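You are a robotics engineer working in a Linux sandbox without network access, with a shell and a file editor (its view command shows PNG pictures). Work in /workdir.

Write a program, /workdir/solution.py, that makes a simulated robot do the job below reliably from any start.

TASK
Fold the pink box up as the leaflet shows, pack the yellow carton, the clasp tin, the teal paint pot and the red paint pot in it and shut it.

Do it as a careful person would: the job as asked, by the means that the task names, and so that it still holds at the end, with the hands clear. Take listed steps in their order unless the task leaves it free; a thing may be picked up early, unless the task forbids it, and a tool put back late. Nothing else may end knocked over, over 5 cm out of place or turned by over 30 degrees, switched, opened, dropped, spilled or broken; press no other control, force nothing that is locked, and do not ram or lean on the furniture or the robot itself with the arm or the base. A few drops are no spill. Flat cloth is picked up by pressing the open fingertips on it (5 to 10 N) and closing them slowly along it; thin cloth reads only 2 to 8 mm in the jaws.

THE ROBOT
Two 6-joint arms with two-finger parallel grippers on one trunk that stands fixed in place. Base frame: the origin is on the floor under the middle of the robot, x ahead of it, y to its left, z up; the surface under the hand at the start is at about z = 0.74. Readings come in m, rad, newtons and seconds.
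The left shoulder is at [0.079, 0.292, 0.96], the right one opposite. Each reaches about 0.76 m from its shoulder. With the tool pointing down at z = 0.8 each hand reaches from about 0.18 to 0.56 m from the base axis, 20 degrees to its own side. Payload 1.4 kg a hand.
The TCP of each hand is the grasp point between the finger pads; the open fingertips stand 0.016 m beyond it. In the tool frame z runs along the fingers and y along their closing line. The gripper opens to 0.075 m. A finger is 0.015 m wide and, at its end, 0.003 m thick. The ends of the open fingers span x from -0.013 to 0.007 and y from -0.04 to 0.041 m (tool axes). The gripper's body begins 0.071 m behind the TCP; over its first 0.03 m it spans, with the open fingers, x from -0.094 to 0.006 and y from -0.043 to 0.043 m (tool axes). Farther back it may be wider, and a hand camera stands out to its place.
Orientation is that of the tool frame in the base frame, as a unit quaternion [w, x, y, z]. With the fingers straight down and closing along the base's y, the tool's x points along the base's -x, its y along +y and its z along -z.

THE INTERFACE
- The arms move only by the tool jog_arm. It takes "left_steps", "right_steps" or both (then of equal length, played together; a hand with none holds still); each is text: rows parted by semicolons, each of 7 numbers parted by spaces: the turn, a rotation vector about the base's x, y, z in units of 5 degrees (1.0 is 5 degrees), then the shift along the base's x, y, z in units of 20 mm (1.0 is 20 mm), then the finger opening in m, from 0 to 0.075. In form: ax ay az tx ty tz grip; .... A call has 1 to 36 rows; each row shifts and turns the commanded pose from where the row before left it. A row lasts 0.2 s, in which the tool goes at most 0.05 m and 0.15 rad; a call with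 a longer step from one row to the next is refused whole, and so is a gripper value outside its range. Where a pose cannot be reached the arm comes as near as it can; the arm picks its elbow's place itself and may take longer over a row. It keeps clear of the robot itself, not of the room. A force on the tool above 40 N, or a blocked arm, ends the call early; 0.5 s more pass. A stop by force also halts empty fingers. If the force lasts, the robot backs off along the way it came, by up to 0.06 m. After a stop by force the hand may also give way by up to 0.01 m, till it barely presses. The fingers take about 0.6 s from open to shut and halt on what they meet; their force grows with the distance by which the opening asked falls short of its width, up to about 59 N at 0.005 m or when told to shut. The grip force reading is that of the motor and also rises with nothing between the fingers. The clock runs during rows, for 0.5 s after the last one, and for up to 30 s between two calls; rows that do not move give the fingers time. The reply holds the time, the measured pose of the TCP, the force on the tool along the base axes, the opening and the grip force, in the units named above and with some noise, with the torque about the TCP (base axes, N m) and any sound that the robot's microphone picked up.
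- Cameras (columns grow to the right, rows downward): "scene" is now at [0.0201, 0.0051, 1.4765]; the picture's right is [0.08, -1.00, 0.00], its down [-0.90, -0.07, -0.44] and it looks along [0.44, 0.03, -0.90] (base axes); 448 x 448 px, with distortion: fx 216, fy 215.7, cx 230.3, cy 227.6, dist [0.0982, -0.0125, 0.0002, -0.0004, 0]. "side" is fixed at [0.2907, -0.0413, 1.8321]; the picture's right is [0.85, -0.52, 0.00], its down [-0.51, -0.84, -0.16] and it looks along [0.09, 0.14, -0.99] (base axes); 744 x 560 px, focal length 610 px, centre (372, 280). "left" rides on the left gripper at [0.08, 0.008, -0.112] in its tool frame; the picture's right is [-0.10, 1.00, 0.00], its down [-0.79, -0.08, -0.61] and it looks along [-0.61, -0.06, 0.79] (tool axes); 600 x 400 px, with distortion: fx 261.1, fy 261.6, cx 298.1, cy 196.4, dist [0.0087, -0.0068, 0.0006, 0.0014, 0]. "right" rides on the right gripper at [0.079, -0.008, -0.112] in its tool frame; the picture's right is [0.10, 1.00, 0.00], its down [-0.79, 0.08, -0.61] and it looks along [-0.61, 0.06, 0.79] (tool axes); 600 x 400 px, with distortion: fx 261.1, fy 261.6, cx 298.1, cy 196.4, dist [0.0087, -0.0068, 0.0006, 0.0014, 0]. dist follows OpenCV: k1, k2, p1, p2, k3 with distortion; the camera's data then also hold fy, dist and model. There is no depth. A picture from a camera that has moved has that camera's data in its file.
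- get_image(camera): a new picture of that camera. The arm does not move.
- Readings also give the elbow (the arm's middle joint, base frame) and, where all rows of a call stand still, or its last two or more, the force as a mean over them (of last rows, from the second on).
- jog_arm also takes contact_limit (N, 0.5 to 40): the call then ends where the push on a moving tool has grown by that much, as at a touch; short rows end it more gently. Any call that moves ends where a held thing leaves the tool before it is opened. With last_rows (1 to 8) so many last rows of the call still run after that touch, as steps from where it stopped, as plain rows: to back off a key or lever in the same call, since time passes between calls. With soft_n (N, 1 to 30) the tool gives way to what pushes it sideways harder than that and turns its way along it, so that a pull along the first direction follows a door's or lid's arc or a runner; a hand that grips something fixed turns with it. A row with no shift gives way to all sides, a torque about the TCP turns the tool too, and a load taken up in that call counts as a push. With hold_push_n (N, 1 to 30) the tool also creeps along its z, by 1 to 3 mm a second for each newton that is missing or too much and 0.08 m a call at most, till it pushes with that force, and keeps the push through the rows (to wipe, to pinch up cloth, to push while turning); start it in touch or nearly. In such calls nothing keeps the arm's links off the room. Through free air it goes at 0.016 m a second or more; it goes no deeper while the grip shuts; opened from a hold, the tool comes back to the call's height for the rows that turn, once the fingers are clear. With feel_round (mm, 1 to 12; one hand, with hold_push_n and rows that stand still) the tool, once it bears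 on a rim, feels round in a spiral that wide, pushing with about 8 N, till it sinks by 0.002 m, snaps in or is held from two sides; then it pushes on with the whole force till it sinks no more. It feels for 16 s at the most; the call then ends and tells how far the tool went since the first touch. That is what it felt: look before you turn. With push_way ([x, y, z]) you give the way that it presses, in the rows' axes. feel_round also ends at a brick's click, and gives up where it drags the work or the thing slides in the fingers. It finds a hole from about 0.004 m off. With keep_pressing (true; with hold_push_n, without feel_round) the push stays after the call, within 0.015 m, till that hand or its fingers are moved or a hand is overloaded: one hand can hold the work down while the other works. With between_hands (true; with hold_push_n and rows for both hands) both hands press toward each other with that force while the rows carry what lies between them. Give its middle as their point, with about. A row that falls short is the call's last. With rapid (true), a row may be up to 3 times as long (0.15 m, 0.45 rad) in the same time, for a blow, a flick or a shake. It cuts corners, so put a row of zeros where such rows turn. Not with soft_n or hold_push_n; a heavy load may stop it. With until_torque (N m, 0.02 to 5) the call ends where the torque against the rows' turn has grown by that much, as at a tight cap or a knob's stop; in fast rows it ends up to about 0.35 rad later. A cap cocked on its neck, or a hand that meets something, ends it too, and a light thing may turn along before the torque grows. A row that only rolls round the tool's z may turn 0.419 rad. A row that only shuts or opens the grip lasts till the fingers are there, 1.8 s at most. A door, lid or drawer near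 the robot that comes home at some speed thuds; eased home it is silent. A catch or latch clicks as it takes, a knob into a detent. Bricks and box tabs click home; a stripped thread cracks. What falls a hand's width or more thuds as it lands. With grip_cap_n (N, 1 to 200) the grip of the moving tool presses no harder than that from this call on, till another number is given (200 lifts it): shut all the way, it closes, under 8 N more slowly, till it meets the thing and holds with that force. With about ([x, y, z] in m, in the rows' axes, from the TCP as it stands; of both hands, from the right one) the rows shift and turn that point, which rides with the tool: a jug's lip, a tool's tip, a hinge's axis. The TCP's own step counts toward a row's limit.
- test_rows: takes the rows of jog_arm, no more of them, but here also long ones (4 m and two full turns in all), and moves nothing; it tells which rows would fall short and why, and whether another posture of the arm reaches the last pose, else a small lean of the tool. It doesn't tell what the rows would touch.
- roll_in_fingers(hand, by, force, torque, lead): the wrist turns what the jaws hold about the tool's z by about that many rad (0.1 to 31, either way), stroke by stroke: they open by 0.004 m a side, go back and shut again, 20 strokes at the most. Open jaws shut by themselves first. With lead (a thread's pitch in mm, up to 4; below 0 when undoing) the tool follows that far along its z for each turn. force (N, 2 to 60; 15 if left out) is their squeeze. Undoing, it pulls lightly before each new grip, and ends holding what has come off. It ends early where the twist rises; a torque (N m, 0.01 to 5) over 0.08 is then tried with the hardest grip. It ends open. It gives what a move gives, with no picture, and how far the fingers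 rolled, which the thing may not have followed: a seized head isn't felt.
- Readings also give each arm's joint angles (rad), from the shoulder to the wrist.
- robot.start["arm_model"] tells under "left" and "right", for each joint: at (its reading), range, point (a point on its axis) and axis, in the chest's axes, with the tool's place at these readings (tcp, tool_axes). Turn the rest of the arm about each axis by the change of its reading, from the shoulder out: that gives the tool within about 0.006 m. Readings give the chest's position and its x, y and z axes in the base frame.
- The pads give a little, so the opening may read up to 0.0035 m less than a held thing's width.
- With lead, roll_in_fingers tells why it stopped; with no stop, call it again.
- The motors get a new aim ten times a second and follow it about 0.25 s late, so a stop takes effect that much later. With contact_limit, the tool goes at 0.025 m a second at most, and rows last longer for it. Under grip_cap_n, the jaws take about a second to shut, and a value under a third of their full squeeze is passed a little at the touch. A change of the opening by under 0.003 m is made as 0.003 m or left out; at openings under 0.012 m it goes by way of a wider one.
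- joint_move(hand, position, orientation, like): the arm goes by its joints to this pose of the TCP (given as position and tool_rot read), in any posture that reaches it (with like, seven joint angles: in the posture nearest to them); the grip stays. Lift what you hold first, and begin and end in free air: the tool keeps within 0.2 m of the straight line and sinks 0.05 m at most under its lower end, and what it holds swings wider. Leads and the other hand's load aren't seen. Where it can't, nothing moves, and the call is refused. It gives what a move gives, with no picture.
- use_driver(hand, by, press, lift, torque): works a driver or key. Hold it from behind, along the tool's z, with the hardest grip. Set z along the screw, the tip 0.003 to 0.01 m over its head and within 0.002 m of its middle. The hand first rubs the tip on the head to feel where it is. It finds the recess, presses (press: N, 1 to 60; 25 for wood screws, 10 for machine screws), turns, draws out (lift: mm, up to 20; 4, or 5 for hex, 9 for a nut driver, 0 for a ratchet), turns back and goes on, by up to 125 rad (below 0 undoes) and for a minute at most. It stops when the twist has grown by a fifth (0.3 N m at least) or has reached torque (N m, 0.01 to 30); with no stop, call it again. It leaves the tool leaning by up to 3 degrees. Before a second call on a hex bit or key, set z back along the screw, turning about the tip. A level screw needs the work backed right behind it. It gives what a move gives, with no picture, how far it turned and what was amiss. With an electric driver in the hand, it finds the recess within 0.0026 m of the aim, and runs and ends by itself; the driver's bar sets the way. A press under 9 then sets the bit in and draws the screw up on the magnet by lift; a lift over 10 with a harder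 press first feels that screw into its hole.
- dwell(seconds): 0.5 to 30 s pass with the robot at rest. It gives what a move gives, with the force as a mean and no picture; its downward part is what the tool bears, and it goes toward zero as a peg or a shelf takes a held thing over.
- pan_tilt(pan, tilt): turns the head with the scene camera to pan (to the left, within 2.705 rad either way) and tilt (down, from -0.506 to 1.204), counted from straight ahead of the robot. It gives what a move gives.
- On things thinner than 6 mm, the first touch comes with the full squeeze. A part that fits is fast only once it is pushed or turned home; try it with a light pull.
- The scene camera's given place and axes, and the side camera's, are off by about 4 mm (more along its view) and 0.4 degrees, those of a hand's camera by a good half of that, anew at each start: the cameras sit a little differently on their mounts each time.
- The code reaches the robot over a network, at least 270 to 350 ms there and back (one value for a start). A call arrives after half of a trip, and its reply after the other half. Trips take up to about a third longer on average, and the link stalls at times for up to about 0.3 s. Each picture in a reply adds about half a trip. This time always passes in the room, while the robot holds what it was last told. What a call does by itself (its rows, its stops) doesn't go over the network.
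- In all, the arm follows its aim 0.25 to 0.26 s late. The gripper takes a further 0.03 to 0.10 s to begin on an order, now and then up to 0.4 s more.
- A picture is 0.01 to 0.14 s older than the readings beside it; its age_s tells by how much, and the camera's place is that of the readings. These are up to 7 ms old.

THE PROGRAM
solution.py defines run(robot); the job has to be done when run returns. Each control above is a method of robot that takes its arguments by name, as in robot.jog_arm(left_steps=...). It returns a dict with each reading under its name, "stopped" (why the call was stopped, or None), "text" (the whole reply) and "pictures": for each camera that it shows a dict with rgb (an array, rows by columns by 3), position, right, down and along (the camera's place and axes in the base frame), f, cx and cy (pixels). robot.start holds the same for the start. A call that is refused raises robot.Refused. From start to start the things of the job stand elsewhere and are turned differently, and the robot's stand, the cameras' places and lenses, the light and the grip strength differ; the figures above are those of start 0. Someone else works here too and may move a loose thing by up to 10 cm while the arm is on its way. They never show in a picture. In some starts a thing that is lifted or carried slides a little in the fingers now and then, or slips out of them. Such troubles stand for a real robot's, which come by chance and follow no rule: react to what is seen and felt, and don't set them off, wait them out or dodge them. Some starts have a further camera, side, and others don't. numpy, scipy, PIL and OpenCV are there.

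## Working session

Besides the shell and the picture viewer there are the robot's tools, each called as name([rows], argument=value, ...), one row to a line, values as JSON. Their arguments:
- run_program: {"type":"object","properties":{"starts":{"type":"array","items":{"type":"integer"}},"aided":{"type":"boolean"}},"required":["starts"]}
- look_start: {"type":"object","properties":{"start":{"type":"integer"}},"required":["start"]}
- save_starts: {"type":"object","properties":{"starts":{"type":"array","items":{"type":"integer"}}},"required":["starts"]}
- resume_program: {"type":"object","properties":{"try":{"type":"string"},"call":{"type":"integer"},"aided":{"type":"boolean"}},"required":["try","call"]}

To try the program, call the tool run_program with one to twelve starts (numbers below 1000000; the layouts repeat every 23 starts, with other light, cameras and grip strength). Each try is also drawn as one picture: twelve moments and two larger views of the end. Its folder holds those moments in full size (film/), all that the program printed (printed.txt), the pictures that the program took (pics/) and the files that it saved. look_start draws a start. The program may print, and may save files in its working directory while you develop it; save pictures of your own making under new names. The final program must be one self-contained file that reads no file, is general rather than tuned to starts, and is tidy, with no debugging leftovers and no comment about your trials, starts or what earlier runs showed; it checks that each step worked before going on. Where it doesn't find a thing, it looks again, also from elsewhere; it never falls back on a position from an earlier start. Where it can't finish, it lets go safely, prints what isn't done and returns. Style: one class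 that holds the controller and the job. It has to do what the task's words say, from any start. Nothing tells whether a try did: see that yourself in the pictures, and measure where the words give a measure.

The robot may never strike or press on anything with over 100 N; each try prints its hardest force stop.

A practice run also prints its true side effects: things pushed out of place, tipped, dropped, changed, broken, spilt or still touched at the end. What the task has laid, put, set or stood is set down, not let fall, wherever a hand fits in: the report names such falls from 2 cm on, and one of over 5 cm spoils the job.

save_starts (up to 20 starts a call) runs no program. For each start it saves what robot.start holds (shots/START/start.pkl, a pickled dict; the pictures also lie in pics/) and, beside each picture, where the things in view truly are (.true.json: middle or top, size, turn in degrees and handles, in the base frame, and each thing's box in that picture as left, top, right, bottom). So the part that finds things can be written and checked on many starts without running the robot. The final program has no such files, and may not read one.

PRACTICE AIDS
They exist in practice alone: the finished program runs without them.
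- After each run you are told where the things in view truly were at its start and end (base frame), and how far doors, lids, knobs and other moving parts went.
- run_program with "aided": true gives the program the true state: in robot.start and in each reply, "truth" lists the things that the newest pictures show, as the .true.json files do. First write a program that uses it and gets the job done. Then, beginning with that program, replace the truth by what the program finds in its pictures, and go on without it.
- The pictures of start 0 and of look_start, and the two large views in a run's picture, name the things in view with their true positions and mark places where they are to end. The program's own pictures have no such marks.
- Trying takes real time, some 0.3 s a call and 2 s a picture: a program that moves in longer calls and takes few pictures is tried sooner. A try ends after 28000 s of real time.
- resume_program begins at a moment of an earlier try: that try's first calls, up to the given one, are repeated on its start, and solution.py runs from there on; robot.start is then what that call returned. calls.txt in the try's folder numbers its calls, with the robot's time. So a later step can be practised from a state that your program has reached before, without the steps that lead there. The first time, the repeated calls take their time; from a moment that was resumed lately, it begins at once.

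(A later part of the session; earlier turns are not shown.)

```bash
cd /workdir && cat src/30_fold.py
```

```text
    # ------------------------------------------------------------------ working on the card

    def press(self, spots, force, others=None):
        """Sets each hand's shut fingertips on its point, with its tool axes, and bears down.

        Hands in `others` go to their aims meanwhile.
        """
        goals = {hand: self.tip_at(point + 10 * EZ, axes) for hand, (point, axes) in spots.items()}
        self.travel({**goals, **(others or {})})
        self.settle(*goals, *(others or {}), within=1.5)
        self.move({hand: [self.tip_at(point, axes), self.tip_at(point, axes), self.tip_at(point, axes, force=-force * EZ)]
                   for hand, (point, axes) in spots.items()}, speed=40)

    def let_go(self, *hands, rise=60.0):
        self.move({hand: [self.shifted(hand, 0 * EZ), self.shifted(hand, 8 * EZ), self.shifted(hand, rise * EZ)]
                   for hand in hands})

    def release(self, hand, grip):
        """Opens the fingers and rises from what they held."""
        self.go(hand, self.shifted(hand, 0 * EZ))
        self.go(hand, self.shifted(hand, 0 * EZ, grip=grip), grip_cap_n=200)
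        self.go(hand, self.shifted(hand, 70 * EZ))

    def pitch_for(self, point):
        """How far forward a hand has to point to work at a place."""
        return float(np.clip((point[0] - 440) / 4, 0, 35))

    @staticmethod
    def pivot(place):
        """The middle of the flat blank."""
        return flat(place) + about(EZ, place[2]) @ EY * PIVOT

    def on_stroke(self, start, end, part):
        """The blank's place part of the way from one place to another."""
        yaw = start[2] + part * wrap(end[2] - start[2])
        return flat((1 - part) * self.pivot(start) + part * self.pivot(end) - self.pivot((0, 0, yaw)), yaw)

    def next_stroke(self, place):
        """Where one stroke takes the blank: first to its station, and only there round."""
        goal = self.stations()[0]
        swing = wrap(goal[2] - place[2])
        most = 15 if np.linalg.norm(self.pivot(goal) - self.pivot(place)) > 30 else 48
        yaw = place[2] + np.clip(swing, -most, most)
        return flat(self.pivot(goal) - self.pivot((0, 0, yaw)), yaw)

    def slide(self, goal):
        """One stroke that draws the flat blank to a place, with a fingertip of each hand on it.

        The fingertips stand as far apart as they can, or they would slip instead of turning it,
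        and they are steep enough for their pads to bear on the card.
        """
        parts = np.linspace(0, 1, 11)
        places = [self.on_stroke(self.place, goal, part) for part in parts]
        tracks = [np.array([flat(place, CARD) + about(EZ, place[2]) @ flat(hold) for place in places]) for hold in HOLDS]

        def stance(hand, track):
            return self.stance(hand, EY, 12 * SIDE[hand], min(33, 10 + self.pitch_for(track.max(0))))

        def usable(hand, track):
            aims = [self.tip_at(point, stance(hand, track)) for point in track[::5]]
            return track[:, 0].min() > 325 and all(
                self.slack(hand, aim) > 0.15 and self.clearance(aim) > 4 for aim in aims)

        def drawing(hand, track):
            heading = unit(np.gradient(track, axis=0))
            return [self.tip_at(point, stance(hand, track), force=12 * (0.55 * way - EZ)) for point, way in zip(track, heading)]

        pairs = itertools.product(*([track for track in tracks if usable(hand, track)] for hand in SIDE))
        pairs = [pair for pair in pairs if (pair[0] - pair[1])[:, 1].min() > 100]
        if not pairs:
            raise Stuck("the hands cannot reach the blank")
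        pair = dict(zip(SIDE, max(pairs, key=lambda pair: (
            min(np.linalg.norm(pair[0][0] - pair[1][0]), 300) - np.max(pair, initial=500) / 3))))
        self.press({hand: (track[0], stance(hand, track)) for hand, track in pair.items()}, 12)
        self.move({hand: drawing(hand, track) for hand, track in pair.items()}, speed=60)
        self.let_go(*SIDE)
        self.place = goal

    def lay_blank(self):
        """Brings the flat blank to its station, with the lid away from the robot."""
        for _ in range(10):
            off = self.place - self.stations()[0]
            if -6 < off[0] < 18 and abs(off[1]) < 16 and abs(wrap(off[2])) < 6:
                return
            self.slide(self.next_stroke(self.place))
            self.look(0, 20)
        raise Stuck("the blank could not be laid straight")

    def crease(self, name):
        """Middle of the crease of a panel whose parent lies flat, and the way out from it."""
        panel = PANELS[name]
        return self.spot(*panel.crease, CARD / 2), self.way(*panel.out)

    def on_arc(self, name, radius, angle):
        """The point of a panel's underside at a distance from its crease, and the way it folds there."""
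        middle, out = self.crease(name)
        cos, sin = polar(angle)
        normal = EZ * cos - out * sin
        return middle + radius * (out * cos + EZ * sin) - CARD / 2 * normal, normal

    def start_side(self, hand, raised):
        """Starts a side's crease: one hand holds the side down, the other lifts the card by its far edge.

        An edge that lies flat is held by friction alone, so it is first lifted just a little. After
        that it stays off the table (it is `raised`), and the finger gets under it.
        """
        middle, out = self.crease(hand + " side")
        lifter, span = OTHER[hand], 218.5

        def lifting(angle, back=0.0, push=0.0, down=0.0, tilt=4.0):
            cos, sin = polar(angle)
            along = EZ * sin - out * cos
            return self.tip_at(middle + (span + back) * along - 0.5 * EZ, self.stance(lifter, -out, tilt),
                               75, -out, -push * along - down * EZ)

        def carrying(angle):
            under = np.interp(angle, (5, 45), (0, 14)) + np.interp(angle, (0, 10), (2, 11 if raised else 4))
            return lifting(angle, -under, np.interp(angle, (5, 25), (5, 2)), tilt=np.interp(angle, (0, 15), (12, 30)))

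        ready = lifting(0, 6)._replace(tcp=lifting(0, 6).tcp + 8 * EZ)
        self.press({hand: (middle + 13 * out + CARD / 2 * EZ, self.stance(hand, out, 15))}, 28, {lifter: ready})
        for _ in range(0 if raised else 4):
            self.go(lifter, lifting(0, 6), lifting(0, 6, 0, 8), lifting(0, 2, 4, 8), lifting(0, 0, 8, 8),
                    lifting(0, 0, 11.5, 8), lifting(0, 0, 10.5, 4),
                    *(lifting(angle, 0, 10.5) for angle in (0.5, 1, 3, 7, 12, 17, 22)), speed=28)
            held = np.linalg.norm(self.tip(lifter, -out) - middle) > span - 15
            self.go(lifter, *(lifting(angle, 0, 7) for angle in (16, 10, 6, 3) if held),
                    lifting(3 if held else 20, 12), ready, speed=100)
            if held:
                break
        self.go(lifter, lifting(0, 6, tilt=10), lifting(0, 6, 0, 5, 10), lifting(0, 2, 4, 5, 10), lifting(0, 0, 7, 4, 10),
                *map(carrying, (1, 3, 6, 10, 15)), speed=50)
        self.go(lifter, *map(carrying, np.linspace(20, 50, 7)), speed=80)
        self.go(lifter, *map(carrying, np.linspace(45, 14, 6)), speed=150)
        self.move({hand: [self.shifted(hand, 0 * EZ), self.shifted(hand, 30 * EZ)],
                   lifter: [*(lifting(angle, -5, 1, tilt=30) for angle in (10, 6, 3)), lifting(2, 14, tilt=30)]}, speed=100)

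    def hold_floor(self, hand, force):
        """Holds the box down by its floor, off its middle on the hand's own side."""
        side = SIDE[hand]
        self.press({hand: (self.spot(-32 * side, 0, CARD), self.stance(hand, self.way(-side, 0), 18))}, force)

    def raise_side(self, hand):
        """Folds a started side well past upright with a finger from underneath, so that it springs back to it."""
        name, goal = hand + " side", 151
        (middle, out), rest = self.crease(name), self.folds[name]

        def pushing(radius, angle, push=0.0):
            point, normal = self.on_arc(name, radius, angle)
            return self.tip_at(flat(point, max(point[2], 3)), self.stance(hand, out, 42), 30, out, push * normal)

        self.park(hand)
        self.hold_floor(OTHER[hand], 20)
        if rest < 30:
            start = pushing(55.5, 0)
            self.travel({hand: start._replace(tcp=start.tcp + 5 * EZ)})
            self.settle(hand, within=1.5)
            self.go(hand, start, pushing(36.5, 0)._replace(force=-2 * out - EZ), speed=30)
            self.go(hand, *(pushing(35.5, angle, 3.2) for angle in range(10, 71, 10)), speed=40)
            self.go(hand, pushing(37.5, 45), pushing(43.5, 20), pushing(49.5, 10), speed=60)
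            rest = 30
        else:
            self.travel({hand: pushing(55.5, max(rest - 50, 10))})
        self.go(hand, pushing(31, max(rest - 40, 10)),
                *(pushing(33, angle, np.interp(angle, (90, 140), (4.5, 8))) for angle in np.arange(goal, rest - 5, -12)[::-1]),
                speed=40)
        offset = self.tip(hand, out) - middle
        if np.degrees(np.arctan2(offset[2], offset @ out)) < goal - 5:
            self.settle(hand)
        self.go(hand, *(pushing(35, angle) for angle in np.arange(goal - 15, 69, -15)), speed=60)
        self.let_go(*SIDE)
        self.folds[name] = 81

    def fold_sides(self):
        sides = [hand + " side" for hand in SIDE]
        for attempt in range(4):
            for hand in SIDE:
                if self.folds[hand + " side"] < 8:
                    self.start_side(hand, raised=self.folds[OTHER[hand] + " side"] >= 8)
                    self.folds[hand + " side"] = 15
            self.let_go(*SIDE)
            self.look(0, 0, *sides)
            if min(self.folds[name] for name in sides) >= 8:
                break
        else:
            raise Stuck("the side walls could not be lifted off the table")
        self.repeat("the side walls", {hand + " side": (72, partial(self.raise_side, hand)) for hand in SIDE})

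    def repeat(self, what, steps, v=0.0):
        """Does the step for each panel, and again for those that are then seen short of their least angle."""
        for _ in range(4):
            short = [name for name, (least, _) in steps.items() if self.folds[name] < least]
            if not short:
                return
            for name in short:
                steps[name][1]()
            self.look(0, v, *steps)
        if any(self.folds[name] < least for name, (least, _) in steps.items()):
            raise Stuck(f"{what} would not stay folded")

    def fold_ear(self, hand, end):
        """Sweeps an ear round with one finger and pinches it against its side wall.

        The fingertip starts low and far out on the ear, or the side wall would lean in and jam it.
        """
        side, holder = SIDE[hand], OTHER[hand]
        inward = self.way(side, 0)

        def finger(a, b, tilt, pitch, roll, grip, push=(0, 0), z=24):
            axes = about(EZ, side * roll) @ self.stance(hand, -inward, tilt, pitch)
            point = self.spot(side * (a - 86.5), (68.2 + b) * (1 if end == "back" else -1), z)
            return self.tip_at(point, axes, grip, inward, self.way(side * push[0], push[1]))

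        if end == "front":
            sweep = [finger(-28, 52, 25, 0, 0, 0), finger(-8, 52, 25, 0, 10, 0), finger(16, 48, 25, 0, 40, 0, (1, 0)),
                     finger(36, 34, 20, 3, 45, 20, (0.5, 1)), finger(44, 14, 5, 10, 15, 64, (0, 1.5), 26),
                     finger(36, -6, 0, 10, 0, 58, (-0.5, 1.5), 26), finger(26, -14, 0, 10, 0, 36, (-1, 1))]
            pinch = finger(17, -16, 0, 10, 0, 21)
        else:
            sweep = [finger(-28, 42, 30, 0, 0, 0), finger(-6, 42, 30, 0, 0, 0), finger(16, 40, 30, 0, 0, 0, (1, 0)),
                     finger(32, 26, 25, 0, 0, 20, (0.5, -1)), finger(37, 4, 8, 0, 0, 60, (0, -1.5)),
                     finger(32, -16, 0, 0, 0, 54, (-0.5, -1.5)), finger(26, -25, 0, 0, 0, 36, (-1, -1))]
            pinch = finger(17, -27, 0, 0, 0, 21)
        if not self.aim[holder].force.any():
            self.park(hand)
            self.hold_floor(holder, 15)
        self.travel({hand: sweep[0]}, over=85)
        self.settle(hand, within=1.5)
        for aim in sweep[1:]:
            self.go(hand, aim, speed=60)
        self.go(hand, pinch, pinch, pinch, speed=30)
        back = [aim._replace(force=np.zeros(3)) for aim in sweep[:3:-1]]
        self.go(hand, *back, back[-1]._replace(tcp=back[-1].tcp + 45 * EZ), speed=80)
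        self.folds[f"{hand} {end} ear"] = 80

    def fold_ears(self):
        self.repeat("the ears", {f"{hand} {end} ear": (66, partial(self.fold_ear, hand, end))
                                 for hand in ("right", "left") for end in ("front", "back")})

    def grasp_side(self, hand, pitch=0.0):
        """Takes the side wall on the hand's own side between the fingers."""
        side = SIDE[hand]
        self.park(OTHER[hand])
        for _ in range(3):
            aim = self.tip_at(self.spot(-86.5 * side, 20, 14), self.stance(hand, self.way(side, 0), 0, pitch), 44)
            self.travel({hand: aim})
            self.settle(hand, within=1.5)
            self.go(hand, aim._replace(grip=0), grip_cap_n=30)
            if np.linalg.norm(self.true_pose(hand)[0] - aim.tcp) < 8:
                return
            self.release(hand, 44)
            self.look(0, 0)
        raise Stuck("the side wall could not be taken")

    def carry(self, hand, goal):
        """Draws the box that the hand holds over the table to another place."""
        aim, change = self.shifted(hand, 0 * EZ), goal - self.place
        change[2] = wrap(change[2])
        aims = []
        for part in np.linspace(0.1, 1, 10):
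            swing = about(EZ, part * change[2])
            aims.append(aim._replace(tcp=flat(self.place + part * change) + swing @ (aim.tcp - flat(self.place)),
                                     axes=swing @ aim.axes))
        self.go(hand, *aims, speed=80)
        self.settle(hand, within=1.5)
        self.place = self.place + change

    def at_front(self, hand, v, z, tilt, grip=0.0, force=(0, 0)):
        """The aim of the hand that works the front wall, by its finger on the lid's side."""
        back = self.way(0, 1)
        upright = np.column_stack([self.way(-SIDE[hand], 0), SIDE[hand] * back, -EZ])
        axes = about(self.way(1, 0), tilt) @ about(back, -15 * SIDE[hand]) @ upright
        point = self.spot(-SIDE[hand] * np.interp(v, (-150, -60), (22, 38)), v, z)
        return self.tip_at(point, axes, grip, back, self.way(0, *force))

    def roll_front(self, hand):
        """Raises the front wall and rolls the inner wall over the ears.

        The other hand holds a side wall. It lifts the box first, so that a finger gets under the edge.
        """
        holder = OTHER[hand]
        hold, finger = self.shifted(holder, 0 * EZ), partial(self.at_front, hand)

        def raising(angle):
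            cos, sin = polar(angle)
            radius = np.interp(angle, (5, 25, 80), (92, 84, 79))
            return finger(-74 - radius * cos, 1 + radius * sin, np.interp(angle, (5, 40), (30, 38)),
                          np.interp(angle, (40, 80), (0, 34)), (2.5, 1.5 * cos))

        self.travel({hand: finger(-179, 12, 30)})
        self.settle(hand, within=1.5)
        self.go(holder, hold._replace(tcp=hold.tcp + 55 * EZ), speed=60)
        self.go(hand, finger(-176, 8, 30), finger(-165, 8, 30, 0, (2, 0)), speed=30)
        self.move({hand: [raising(angle) for angle in np.linspace(7, 22, 9)],
                   holder: [hold._replace(tcp=hold.tcp + rise * EZ) for rise in np.linspace(48, 0, 8)]
                   + [hold._replace(force=-15 * EZ)]}, speed=60)
        for angle in 35, 50, 65, 80, 92:
            self.go(hand, raising(angle), speed=60)
        for step in [(-54, 81, 38, 38, (4, -2)), (-38, 70, 38, 44, (4, -4)), (-32, 52, 33, 50, (4, -6)),
                     (-35, 32, 20, 41, (4, -9)), (-42, 16, 6, 30, (4, -10)), (-43, 6, 0, 28, (3, -6)),
                     (-43, 6, 0, 28, (3, 0))]:
            self.go(hand, finger(*step), speed=50)

    def latch(self, hand):
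        """Squeezes the double wall and slides down it, which drags the tabs into their slots; then presses them home."""
        finger, self.clicks = partial(self.at_front, hand), 0
        self.go(hand, finger(-50, 10, 0, 20, (2, 0)), speed=40)
        for squeeze, force in (10, 24), (12, 28), (14, 30):
            self.go(hand, finger(-57, 12, 0, 16), finger(-57, 20, 0, 16), speed=40, grip_cap_n=200)
            self.go(hand, finger(-61, 20, 0), grip_cap_n=squeeze)
            self.go(hand, finger(-61, 18, 0, 0, (0, -force / 2)), finger(-61, 10, 0, 0, (0, -force)), speed=10)
            self.go(hand, finger(-61, 9, 0))
            if self.clicks >= 2:
                break
        self.go(hand, finger(-38, 12, 0, 56), grip_cap_n=200)
        self.go(hand, finger(-38, 62, 0, 56))
        for u in 30, -30:
            if self.clicks < 2:
                self.press({hand: (self.spot(-u * SIDE[hand], -68, 48), self.stance(hand, self.way(-SIDE[hand], 0), 10))}, 22)
                self.let_go(hand, rise=15)
        self.let_go(hand)

    def fold_front(self):
        """Makes the double front wall; the left hand still holds the tray afterwards."""
        self.grasp_side("left")
        self.carry("left", self.stations()[1])
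        self.folds["left side"] = 90
        self.glance("right", 20, -40)
        self.roll_front("right")
        self.latch("right")
        self.folds.update(TRAY)
        if self.clicks < 2:
            raise Stuck("the tabs of the inner wall did not snap in")

    def tip_tray(self, hand, angle):
        """Tips the held tray over its back edge, so that the table starts the back wall's crease."""
        hold, edge = self.shifted(hand, 0 * EZ), self.spot(0, 71.5)

        def tipped(by):
            swing = about(self.way(1, 0), -by)
            return hold._replace(tcp=edge + swing @ (hold.tcp - edge), axes=swing @ hold.axes, force=-by / 12 * EZ)

        self.go(hand, hold, grip_cap_n=200)
        self.go(hand, *map(tipped, np.linspace(0, angle, 7)), tipped(angle), speed=40)
        self.go(hand, *map(tipped, np.linspace(angle, 0, 7)), speed=60)
        self.folds["back wall"] = 14

    def on_panel(self, name, u, v, folds):
        """A point in the middle of a panel's card and its inward normal, when the box is folded this far."""
        axes, shift = (part[list(PANELS).index(name)] for part in self.frames(self.place, {**self.folds, **folds}))
        return shift + axes @ (u, v, 0), axes[:, 2]

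    def fold_lid_part(self, hand, name, goal, stand):
        """Folds a wing or the flap: a finger goes under the hovering lid, which the other hand then holds down."""
        holder, (middle, out) = OTHER[hand], self.crease(name)
        axes, hover = self.stance(hand, out, 42, self.pitch_for(middle)), self.folds["back wall"]
        holding = self.stance(holder, -out, 20, 10 + self.pitch_for(middle))

        def pushing(angle, push=0.0, radius=27.0):
            point, normal = self.on_arc(name, radius, angle)
            return self.tip_at(flat(point, max(point[2], 7)), axes, np.interp(angle, (20, 70), (70, 26)), out, push * normal)

        def pressing(wall, force=0.0):
            point, normal = self.on_panel("lid", *stand, {"back wall": wall, "lid": 0})
            return self.tip_at(point + CARD / 2 * normal, holding, force=-force * EZ)

        self.park(*SIDE)
        self.travel({hand: pushing(0, radius=66), holder: pressing(hover + 10)})
        self.settle(hand, holder, within=1.5)
        self.go(hand, pushing(0, radius=29), speed=80)
        self.go(holder, *map(pressing, np.linspace(hover, 0, 4)), pressing(0, 22), speed=40)
        for angles in (15, 30, 45), (60, 75, 90):
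            self.go(hand, *(pushing(angle, 5.5) for angle in angles), speed=25)
            self.settle(hand, within=4)
        self.go(hand, *(pushing(angle, 2 + angle / 25) for angle in range(105, goal + 1, 15)), speed=40)
        if goal == 180:
            self.go(hand, *[pushing(goal, 18)] * 12)
        self.go(hand, *(pushing(angle, radius=30) for angle in np.arange(goal - 15, goal / 2 - 25, -15)), speed=60)
        self.go(holder, pressing(0), pressing(hover / 2), pressing(hover + 5), speed=80)
        self.let_go(*SIDE)
        self.folds[name] = goal / 2

    def fold_lid(self):
        """Starts the back wall, folds the wings upright and the flap half way, where it stays springy."""
        self.park("right")
        self.tip_tray("left", 48)
        self.carry("left", self.stations()[2])
        self.release("left", 44)
        self.look(0, 40, "back wall")
        self.repeat("the wings", {hand + " wing": (82, partial(self.fold_lid_part, hand, hand + " wing", 180,
                                                               (-12 * SIDE[hand], 185))) for hand in ("right", "left")}, 110)
        self.grasp_side("left", 20)
        self.carry("left", self.stations()[3])
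        self.release("left", 44)
        self.look(0, 100, "back wall")
        self.repeat("the flap", {"flap": (35, partial(self.fold_lid_part, "right", "flap", 105, (0, 185)))}, 190)

    def swing_lid(self, hand):
        """Swings the lid over while the other hand steadies the tray, till the jaws straddle its back corner."""
        holder, back = OTHER[hand], self.way(0, 1)

        def pushing(wall, lid, along, force=1.5, lean=42.0, grip=0.0):
            point, normal = self.on_panel("lid", 0, 116.6 + along, {"back wall": wall, "lid": lid})
            point = point - (CARD / 2 + 1) * normal
            return self.tip_at(flat(point, max(point[2], 10)), self.stance(hand, back, lean, 12), grip, -back, force * normal)

        self.park(*SIDE)
        self.press({holder: (self.spot(0, -66, 48), self.stance(holder, -back, 55, 10))}, 10, {hand: pushing(0, 0, 175, 0)})
        self.go(hand, pushing(0, 0, 128, 0), pushing(22, 3, 126), pushing(36, 7, 124), pushing(55, 11, 122),
                pushing(72, 11, 120), pushing(90, 11, 118), pushing(90, 30, 112), pushing(90, 45, 100, 2, 35),
                pushing(90, 56, 84, 2, 25), pushing(90, 63, 66, 2, 18), speed=80)
        self.go(hand, pushing(90, 63, 60, 2, 18, 75), pushing(90, 64, 57, 2, 32, 75), self.straddling(hand, 25), speed=60)
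        if self.error(hand) > 8.5:
            raise Stuck("the jaws did not get round the back of the box")
        self.settle(hand, within=2)
        self.go(holder, self.shifted(holder, 0 * EZ), self.shifted(holder, self.way(0, -34, 14)),
                self.shifted(holder, self.way(0, -50, 40)), speed=60)

    def straddling(self, hand, gape, push=0.0, down=3.0):
        """The aim with one finger high on the back wall and the other on the lid, which gapes by this angle."""
        back = self.way(0, 1)
        return self.tip_at(self.spot(0, 72, 32), self.stance(hand, back, 12 + 0.95 * gape, 12), 75, back, -push * back - down * EZ)

    def tuck_flap(self, hand):
        """Bends the springy flap in behind the front wall, while the other hand backs the box and holds the lid."""
        backer, back, rest = OTHER[hand], self.way(0, 1), self.folds["flap"]
        axes = self.stance(hand, -back, 48, 10)

        def guiding(gape, angle):
            point, normal = self.on_panel("flap", 0, 272, {"back wall": 90, "lid": 90 - gape, "flap": angle})
            push = np.clip(0.17 * (angle - rest), 0, 8)
            return self.tip_at(point - (CARD / 2 - 0.27 * push) * normal, axes, 30, -back, push * normal)

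        def both(*steps, speed):
            aims = [guiding(*step) for step in steps]
            self.move({hand: aims, backer: [self.straddling(backer, min(25, gape + 2), 0.6 * aim.force @ back)
                                            for (gape, _), aim in zip(steps, aims)]}, speed=speed)

        ready = guiding(33, rest)
        self.go(hand, ready._replace(tcp=ready.tcp - 35 * back), ready, speed=80)
        self.settle(hand, within=1.5)
        both((27, rest + 2), (24, 64), (23, 78), speed=40)
        both((22, 95), (21, 111), speed=40)
        self.settle(hand, backer, within=2)
        both((17, 111), (14, 107), (11.5, 102), speed=25)
        self.settle(hand, within=2.5)
        self.move({backer: [self.straddling(backer, 8, 3, 8), self.straddling(backer, 3, 0, 8)],
                   hand: [self.shifted(hand, self.way(0, -10, 2)), self.shifted(hand, self.way(0, -35, 14))]}, speed=20)
        self.press({hand: (self.spot(0, -45, 47.6), self.stance(hand, -back, 30, 10))}, 8)
        self.go(backer, self.shifted(backer, self.way(0, 8, 4)), self.shifted(backer, self.way(0, 20, 60)))
        self.let_go(hand)
        self.folds.update(SHUT)
```

```bash
cd /workdir && cat src/40_things.py
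```

```text
    # ------------------------------------------------------------------ the table

    @staticmethod
    def read_map(cells, points):
        index = np.round((points[..., :2] - MAP_LOW) / CELL).astype(int).clip(0, np.array(cells.shape) - 1)
        return cells[index[..., 0], index[..., 1]]

    @staticmethod
    def distance(mask):
        """For each cell of the map, how far it is from a mask."""
        return CELL * ndimage.distance_transform_edt(~mask)

    @staticmethod
    def cells():
        return np.stack(np.meshgrid(*map(np.arange, MAP_LOW, MAP_HIGH, (CELL, CELL)), indexing="ij"), -1)

    def covered(self, outlines):
        """The cells of the map that lie under these outlines."""
        return self.paint(self.cells().shape[:2], [(outline[:, :2] - MAP_LOW) / CELL for outline in outlines]) > 0

    def bare_table(self, picture):
        """The cells that are table with nothing on it but the blank and the things found so far."""
        _, colours = self.plan_view(picture, MAP_LOW, MAP_HIGH, CELL)
        logs = cv2.GaussianBlur(np.log(colours + 8), (0, 0), 0.8)
        bare = ((np.hypot(*np.gradient(logs, axis=(0, 1))).max(-1) < 0.025)
                & (logs.mean(-1) > np.median(logs[50:120].mean(-1)) - 0.55))
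        bare |= self.distance(self.covered(self.panels(self.place, self.folds))) < 18
        for name, place in self.things.items():
            bare |= self.gap(name, place, self.cells()) < 34
        labels = ndimage.label(ndimage.binary_opening(bare, iterations=2))[0]
        return (labels > 0) & (np.bincount(labels.ravel())[labels] > 2500)

    def bridged(self, mask, gap):
        """A mask with its narrow gaps filled."""
        return self.distance(self.distance(mask) > gap / 2) > gap / 2

    # ------------------------------------------------------------------ the things to pack

    def likeness(self, picture, name, places, margin):
        """How clearly the picture shows a thing, by its edges and its colour, at each place (x, y, turn).

        Colours are compared at `margin` to either side of its top rim and of the near part of its foot.
        """
        thing, normals = THINGS[name], polar(np.arange(0, 360, 15)).T
        rim = normals * thing.width / 2
        if thing.length != thing.width:
            half = np.array([thing.length, thing.width]) / 2
            corners, runs, normals = self.sides(half * [(1, 1), (-1, 1), (-1, -1), (1, -1)])
            rim = np.concatenate([corners + part * runs for part in np.linspace(0.1, 0.9, 6)])
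            normals = np.tile(normals, (6, 1))
        cos, sin = polar(places[:, 2:])[..., None]
        rim, normals = (cos * part + sin * part[:, ::-1] * (-1, 1) for part in (rim, normals))
        rim = rim + places[:, None, :2]
        near = ((picture["eye"][:2] - rim) * normals).sum(-1) > 0

        def colours(out, z):
            points = np.dstack([rim + out * normals, np.broadcast_to(z, near.shape)])
            return np.log(self.sample(picture, self.project(picture, points)) + 8)

        def edge(inside, outside):
            step = np.linalg.norm(inside - outside, axis=-1)
            return step / (step + 0.15) * (np.minimum(inside, outside).max(-1) > 2.2)

        top = colours(-margin, thing.height)
        edges = edge(top, colours(margin, thing.height)).mean(1) + 0.5 * (
            near * edge(colours(-margin, 0), colours(margin, 0))).sum(1) / near.sum(1).clip(1)
        contrast = top - colours(margin + 6, np.where(near, 0, thing.height))
        tint = (contrast @ np.transpose(thing.tints)).min(-1).clip(-1, 1).mean(1)
        return edges / 1.5 * tint.clip(thing.shape if "q" in picture else 0)

    def match(self, picture, name, middle, reach, finest, odds=None):
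        """The place within reach of `middle` where a thing shows best, and how well.

        The search goes from coarse steps to `finest` and leaves out the places of the other things.
        """
        def grid(half, step, swing, yaw_step):
            return np.array(list(itertools.product(*(step * np.arange(-(h // step), h // step + 1) for h in half),
                                                   np.arange(-swing, swing + 1, yaw_step) if oblong else [0])))

        oblong, step = THINGS[name].length != THINGS[name].width, 4.0
        places = flat(middle) + grid(np.broadcast_to(reach, 2), 1.5 * step, 80, 20)
        if odds is not None:
            places = places[self.read_map(odds, places) > 0.4]
        for other, place in self.things.items():
            if other != name:
                places = places[self.gap(other, place, places) > 10]
        while len(places):
            score = np.concatenate([self.likeness(picture, name, part, max(step, finest))
                                    for part in np.array_split(places, len(places) // 20000 + 1)])
            if odds is not None:
                score *= self.read_map(odds, places)
            best = np.argsort(-score)
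            if step < 0.6:
                return places[best[0]], score[best[0]]
            step /= 2
            places = (places[best[:int(10 * step), None]] + grid((2 * step,) * 2, step, 4 * step, 2 * step)).reshape(-1, 3)
        return None, 0.0

    def find_things(self, picture):
        """Finds the things that are not packed yet in a picture from the head; tells whether all showed."""
        self.things = dict(self.packed)
        bare = self.bare_table(picture) if self.table is None else self.table
        odds = (ndimage.uniform_filter(bare.astype(float), 50, mode="nearest") / 0.6).clip(0, 1)
        for _ in range(len(THINGS) - len(self.packed)):
            found = {name: self.match(picture, name, (470, 0), (290, 520), 4.0, odds)
                     for name in THINGS if name not in self.things}
            name = max(found, key=lambda name: found[name][1])
            self.scores = {**getattr(self, "scores", {}), name: found[name][1]}
            if found[name][1] < 0.3:
                return False
            self.things[name] = found[name][0]
        return True

    @staticmethod
    def gripping(name, place, pitch, lift=0.0, spare=22.0):
        """The aim that takes a thing at a place (x, y, heading of the hand's camera from it)."""
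        camera = flat(polar(place[2]))
        axes = about(np.cross(EZ, camera), pitch) @ np.column_stack([camera, np.cross(camera, EZ), -EZ])
        return Aim(flat(place, max(15.5, THINGS[name].height - 11) + lift) - axes @ (-3, 0, 7), axes, THINGS[name].width + spare, np.zeros(3))

    @staticmethod
    def gap(name, place, points):
        """How far points are from the outline of a thing, seen from above."""
        thing = THINGS[name]
        local = np.abs((points[..., :2] - place[:2]) @ about(EZ, place[2])[:2, :2])
        if thing.length == thing.width:
            return np.linalg.norm(local, axis=-1) - thing.width / 2
        beyond = local - (thing.length / 2, thing.width / 2)
        return np.linalg.norm(beyond.clip(0), axis=-1) + beyond.max(-1).clip(None, 0)

    def raised_card(self):
        """Points on the edges of the box that stand above the table."""
        points = self.carried(self.frames(self.place, self.folds), *self.rims[:2])
        return points[points[:, 2] > 6]

    def clearance(self, aim, card=np.zeros((0, 3)), but=None):
        """How far the gripper stays from the robot, from raised card and from all things but one."""
        corners = GRIPPER + (0, aim.grip / 2, FINGER_END)
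        points = aim.tcp + np.vstack([corners, corners * (1, -1, 1)]) @ aim.axes.T
        apart = points[:, None] - card
        gaps = [points[:, 0] - TRUNK_FRONT + 3 * (points[:, 2] - TRUNK_TOP).clip(0),
                np.hypot(points[:, 0] - 60, np.abs(points[:, 1]) - 300) - SHOULDER_RADIUS,
                np.maximum(np.hypot(apart[..., 0], apart[..., 1]), apart[..., 2]).min(1, initial=99) - 4]
        gaps += [np.maximum(self.gap(name, place, points), points[:, 2] - THINGS[name].height)
                 for name, place in self.things.items() if name != but]
        return np.min(gaps)

    def best_grasp(self, name, place, pitches):
        """The heading and pitch in which a thing at this place is taken most easily, and how easily (1: well)."""
        thing, card = THINGS[name], self.raised_card()
        home = np.degrees(np.arctan2(300 * SIDE[thing.hand] - place[1], 60 - place[0]))
        grasps = []
        for heading in place[2] + np.arange(0, 360, 15 if thing.length == thing.width else 180):
            for pitch in pitches:
                aims = [self.gripping(name, (*place[:2], heading), pitch, lift) for lift in (0, 55)]
                ease = min(1, min(self.slack(thing.hand, aim) for aim in aims) / 0.15, self.clearance(aims[0], card, name) / 15)
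                grasps.append((ease - abs(pitch - 22) / 200 - abs(wrap(heading - home)) / 900, wrap(heading), pitch, ease))
        return max(grasps)[1:]

    def seek_things(self):
        """Looks for the things from the head, and again with the head turned if one does not show."""
        if not any(self.find_things(self.overview(pan)) for pan in (0, -0.4, 0.4)):
            raise Stuck("not all of the things can be seen")

    def take(self, name, pitches):
        """Closes in on a thing till two looks agree, and grips it. Gives the pitch, or None if that failed."""
        thing, hand = THINGS[name], THINGS[name].hand
        self.park(OTHER[hand])
        for look in range(5):
            expected = self.things[name]
            heading, pitch, ease = self.best_grasp(name, expected, pitches)
            if ease < 0:
                return None
            hover = self.gripping(name, (*expected[:2], heading), pitch, 45 if look else 60)
            self.travel({hand: hover}, over=self.headroom(hand, hover))
            self.settle(hand, within=1.5)
            place, score = self.match(self.shoot(hand), name, expected, 80, 1.3)
            moved = np.linalg.norm(place[:2] - expected[:2])
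            self.note("seen", name, place, score, moved)
            if score < (0.3 if moved < 12 else 0.53):
                break
            self.things[name] = np.array([*place[:2], place[2] if thing.length != thing.width else heading])
            if look and moved < 3:
                place[2] = heading + wrap(self.things[name][2] - heading, 180)
                aim = self.gripping(name, place, pitch)
                if (self.go(hand, aim._replace(tcp=aim.tcp + 36 * EZ), aim, speed=80)
                        and self.go(hand, aim._replace(grip=0), grip_cap_n=18) and self.holds(name)):
                    self.things[name] = place
                    return pitch
                self.release(hand, aim.grip)
                break
        self.seek_things()
        return None

    def holds(self, name):
        return abs(self.opening(THINGS[name].hand) + 1 - THINGS[name].width) < 4

    def headroom(self, hand, goal):
        """How high a hand has to travel: low for a short way, else over all that stands on the table."""
        return 60 if np.linalg.norm(goal.tcp - self.aim[hand].tcp) < 40 else 125

    def bring(self, name, pitch, goal, floor=0.0, beside=np.zeros(3)):
        """Carries the gripped thing low over what is in the way and down to its goal; tells whether it got there."""
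        hand, card = THINGS[name].hand, self.raised_card()
        tcp, axes = self.true_pose(hand)
        start = flat(tcp + axes @ (-3, 0, 7), np.degrees(np.arctan2(axes[1, 0], axes[0, 0])))
        base = np.array([60, 300 * SIDE[hand]])
        homes = [np.degrees(np.arctan2(*(base - place[:2])[::-1])) for place in (start, goal)]
        swing = wrap(homes[1] - homes[0]) + wrap(goal[2] - homes[1]) - wrap(start[2] - homes[0])
        parts = np.linspace(0, 1, 3 + int(np.linalg.norm(goal[:2] - start[:2]) / 25 + abs(swing) / 20))
        places = start + parts[:, None] * (*(goal + beside - start)[:2], swing)
        lifts = [max(30, card[self.gap(name, place, card) < 35, 2].max(initial=0),
                     *(THINGS[other].height for other in self.things if other != name)) + 11 for place in places]
        aims = [self.gripping(name, place, pitch, lift)._replace(grip=0) for place, lift in zip(places, lifts)]
        if not (self.go(hand, *aims, speed=140, laden=True) and self.holds(name)):
            return False
        self.settle(hand, within=1.2)
        down = self.gripping(name, goal, pitch, floor)._replace(grip=0)
        if not (self.go(hand, down._replace(tcp=down.tcp + beside + 10 * EZ), down, speed=60, laden=True)
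                and self.holds(name) and self.error(hand) < 8):
            return False
        self.settle(hand, within=1.5)
        return True

    def put(self, name, pitch, goal, floor=0.0, beside=np.zeros(3)):
        """Sets the gripped thing down at its goal, or else where it came from; tells whether it got to its goal."""
        thing = THINGS[name]
        done = self.bring(name, pitch, goal, floor, beside)
        if not done and self.holds(name):
            self.bring(name, pitch, self.things[name])
        self.release(thing.hand, thing.width + 9)
        self.things[name] = goal
        if not done:
            self.seek_things()
        return done

    def stations(self):
        return [np.add(station.place, (0, self.lane, 0)) for station in STATIONS.values()]

    def swept(self):
        """The cells that the box and the hands beside it pass over during the whole job."""
        strokes = [self.place]
        while len(strokes) < 8:
            strokes.append(self.next_stroke(strokes[-1]))
        outlines = []
        for start, end in zip(strokes, strokes[1:]):
            outlines += [panel for part in np.linspace(0, 1, 7) for panel in self.panels(self.on_stroke(start, end, part), {})]
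        places = self.stations()
        for start, end, station in zip([places[0], *places], places, STATIONS.values()):
            outlines += [panel for place in np.linspace(start, end, 13) for panel in self.panels(place, station.folds)]
            left, right, near, far = station.room
            outlines.append(flat(end) + np.array([(left, near, 0), (right, near, 0), (right, far, 0), (left, far, 0)])
                            @ about(EZ, end[2]).T)
        return self.covered(outlines)

    def choose_lane(self):
        """Puts the work in the middle of the free stretch of the table, as far as both hands reach there."""
        free = self.table[55:105].all(0)
        labels = ndimage.label(free)[0]
        widest = np.flatnonzero(labels == np.bincount(labels[free]).argmax())
        self.lane = float(np.clip(MAP_LOW[1] + CELL * widest.mean() + 30, -35, 40))

    def spare_place(self, name, pitch, swept):
        """The nearest place off the box's way, on bare table, from which a thing is easy to take again."""
        thing, cells = THINGS[name], self.cells()
        room = np.minimum(self.distance(swept) - 22, self.distance(~self.table) - 12)
        for other, place in self.things.items():
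            if other != name:
                room = np.minimum(room, self.gap(other, place, cells) - 30)
        reach = np.linalg.norm(cells - (60, 300 * SIDE[thing.hand]), axis=-1)
        cost = (np.linalg.norm(cells - self.things[name][:2], axis=-1) + 3 * (reach - 480).clip(0)
                + 3 * (290 - reach).clip(0) + 1e3 * (SIDE[thing.hand] * (cells[..., 1] - self.lane) < 0)
                + 8 * (thing.length / 2 + 10 - room).clip(0))
        cost[room < thing.width / 2] = np.inf
        for index in np.argsort(cost[::3, ::3], axis=None)[:300]:
            place = flat(cells[::3, ::3].reshape(-1, 2)[index], 0)
            heading, _, ease = self.best_grasp(name, place, (pitch,))
            if ease > 0.5 and self.best_grasp(name, place, PACKING_PITCHES)[2] > 0.7:
                return flat(place, heading)
        raise Stuck(f"there is no room to put the {name} aside")

    def put_aside(self, name, swept):
        pitch = self.take(name, ALL_PITCHES)
        if pitch is not None:
            self.put(name, pitch, self.spare_place(name, pitch, swept))

    def clear_the_way(self):
        """Puts those things aside that the box or the hands would meet."""
        swept = self.swept()
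        for _ in range(12):
            in_way = [name for name, place in self.things.items() if self.gap(name, place, self.cells()[swept]).min() < 12]
            if not in_way:
                return
            self.put_aside(min(in_way, key=lambda name: (THINGS[name].hand, -THINGS[name].length)), swept)
        raise Stuck("the table could not be cleared for the box")

    def slot(self, name):
        """The place and heading that a thing is to have in the box."""
        u, v, heading = THINGS[name].slot
        return flat(self.spot(u, v), self.place[2] + heading)

    def inside(self, place):
        return (np.abs((place - self.place)[:2] @ about(EZ, self.place[2])[:2, :2]) < (80, 65)).all()

    def pack(self, name):
        """Sets a thing in its place in the box."""
        for _ in range(6):
            if self.best_grasp(name, self.things[name], PACKING_PITCHES)[2] < 0.4:
                self.put_aside(name, self.covered(self.panels(self.place, self.folds)))
                continue
            self.look(0, 0)
            pitch = self.take(name, PACKING_PITCHES)
            if pitch is not None and self.put(name, pitch, self.slot(name), CARD, self.way(THINGS[name].beside, 0)):
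                self.packed[name] = self.slot(name)
                return
        raise Stuck(f"the {name} could not be put into the box")
```

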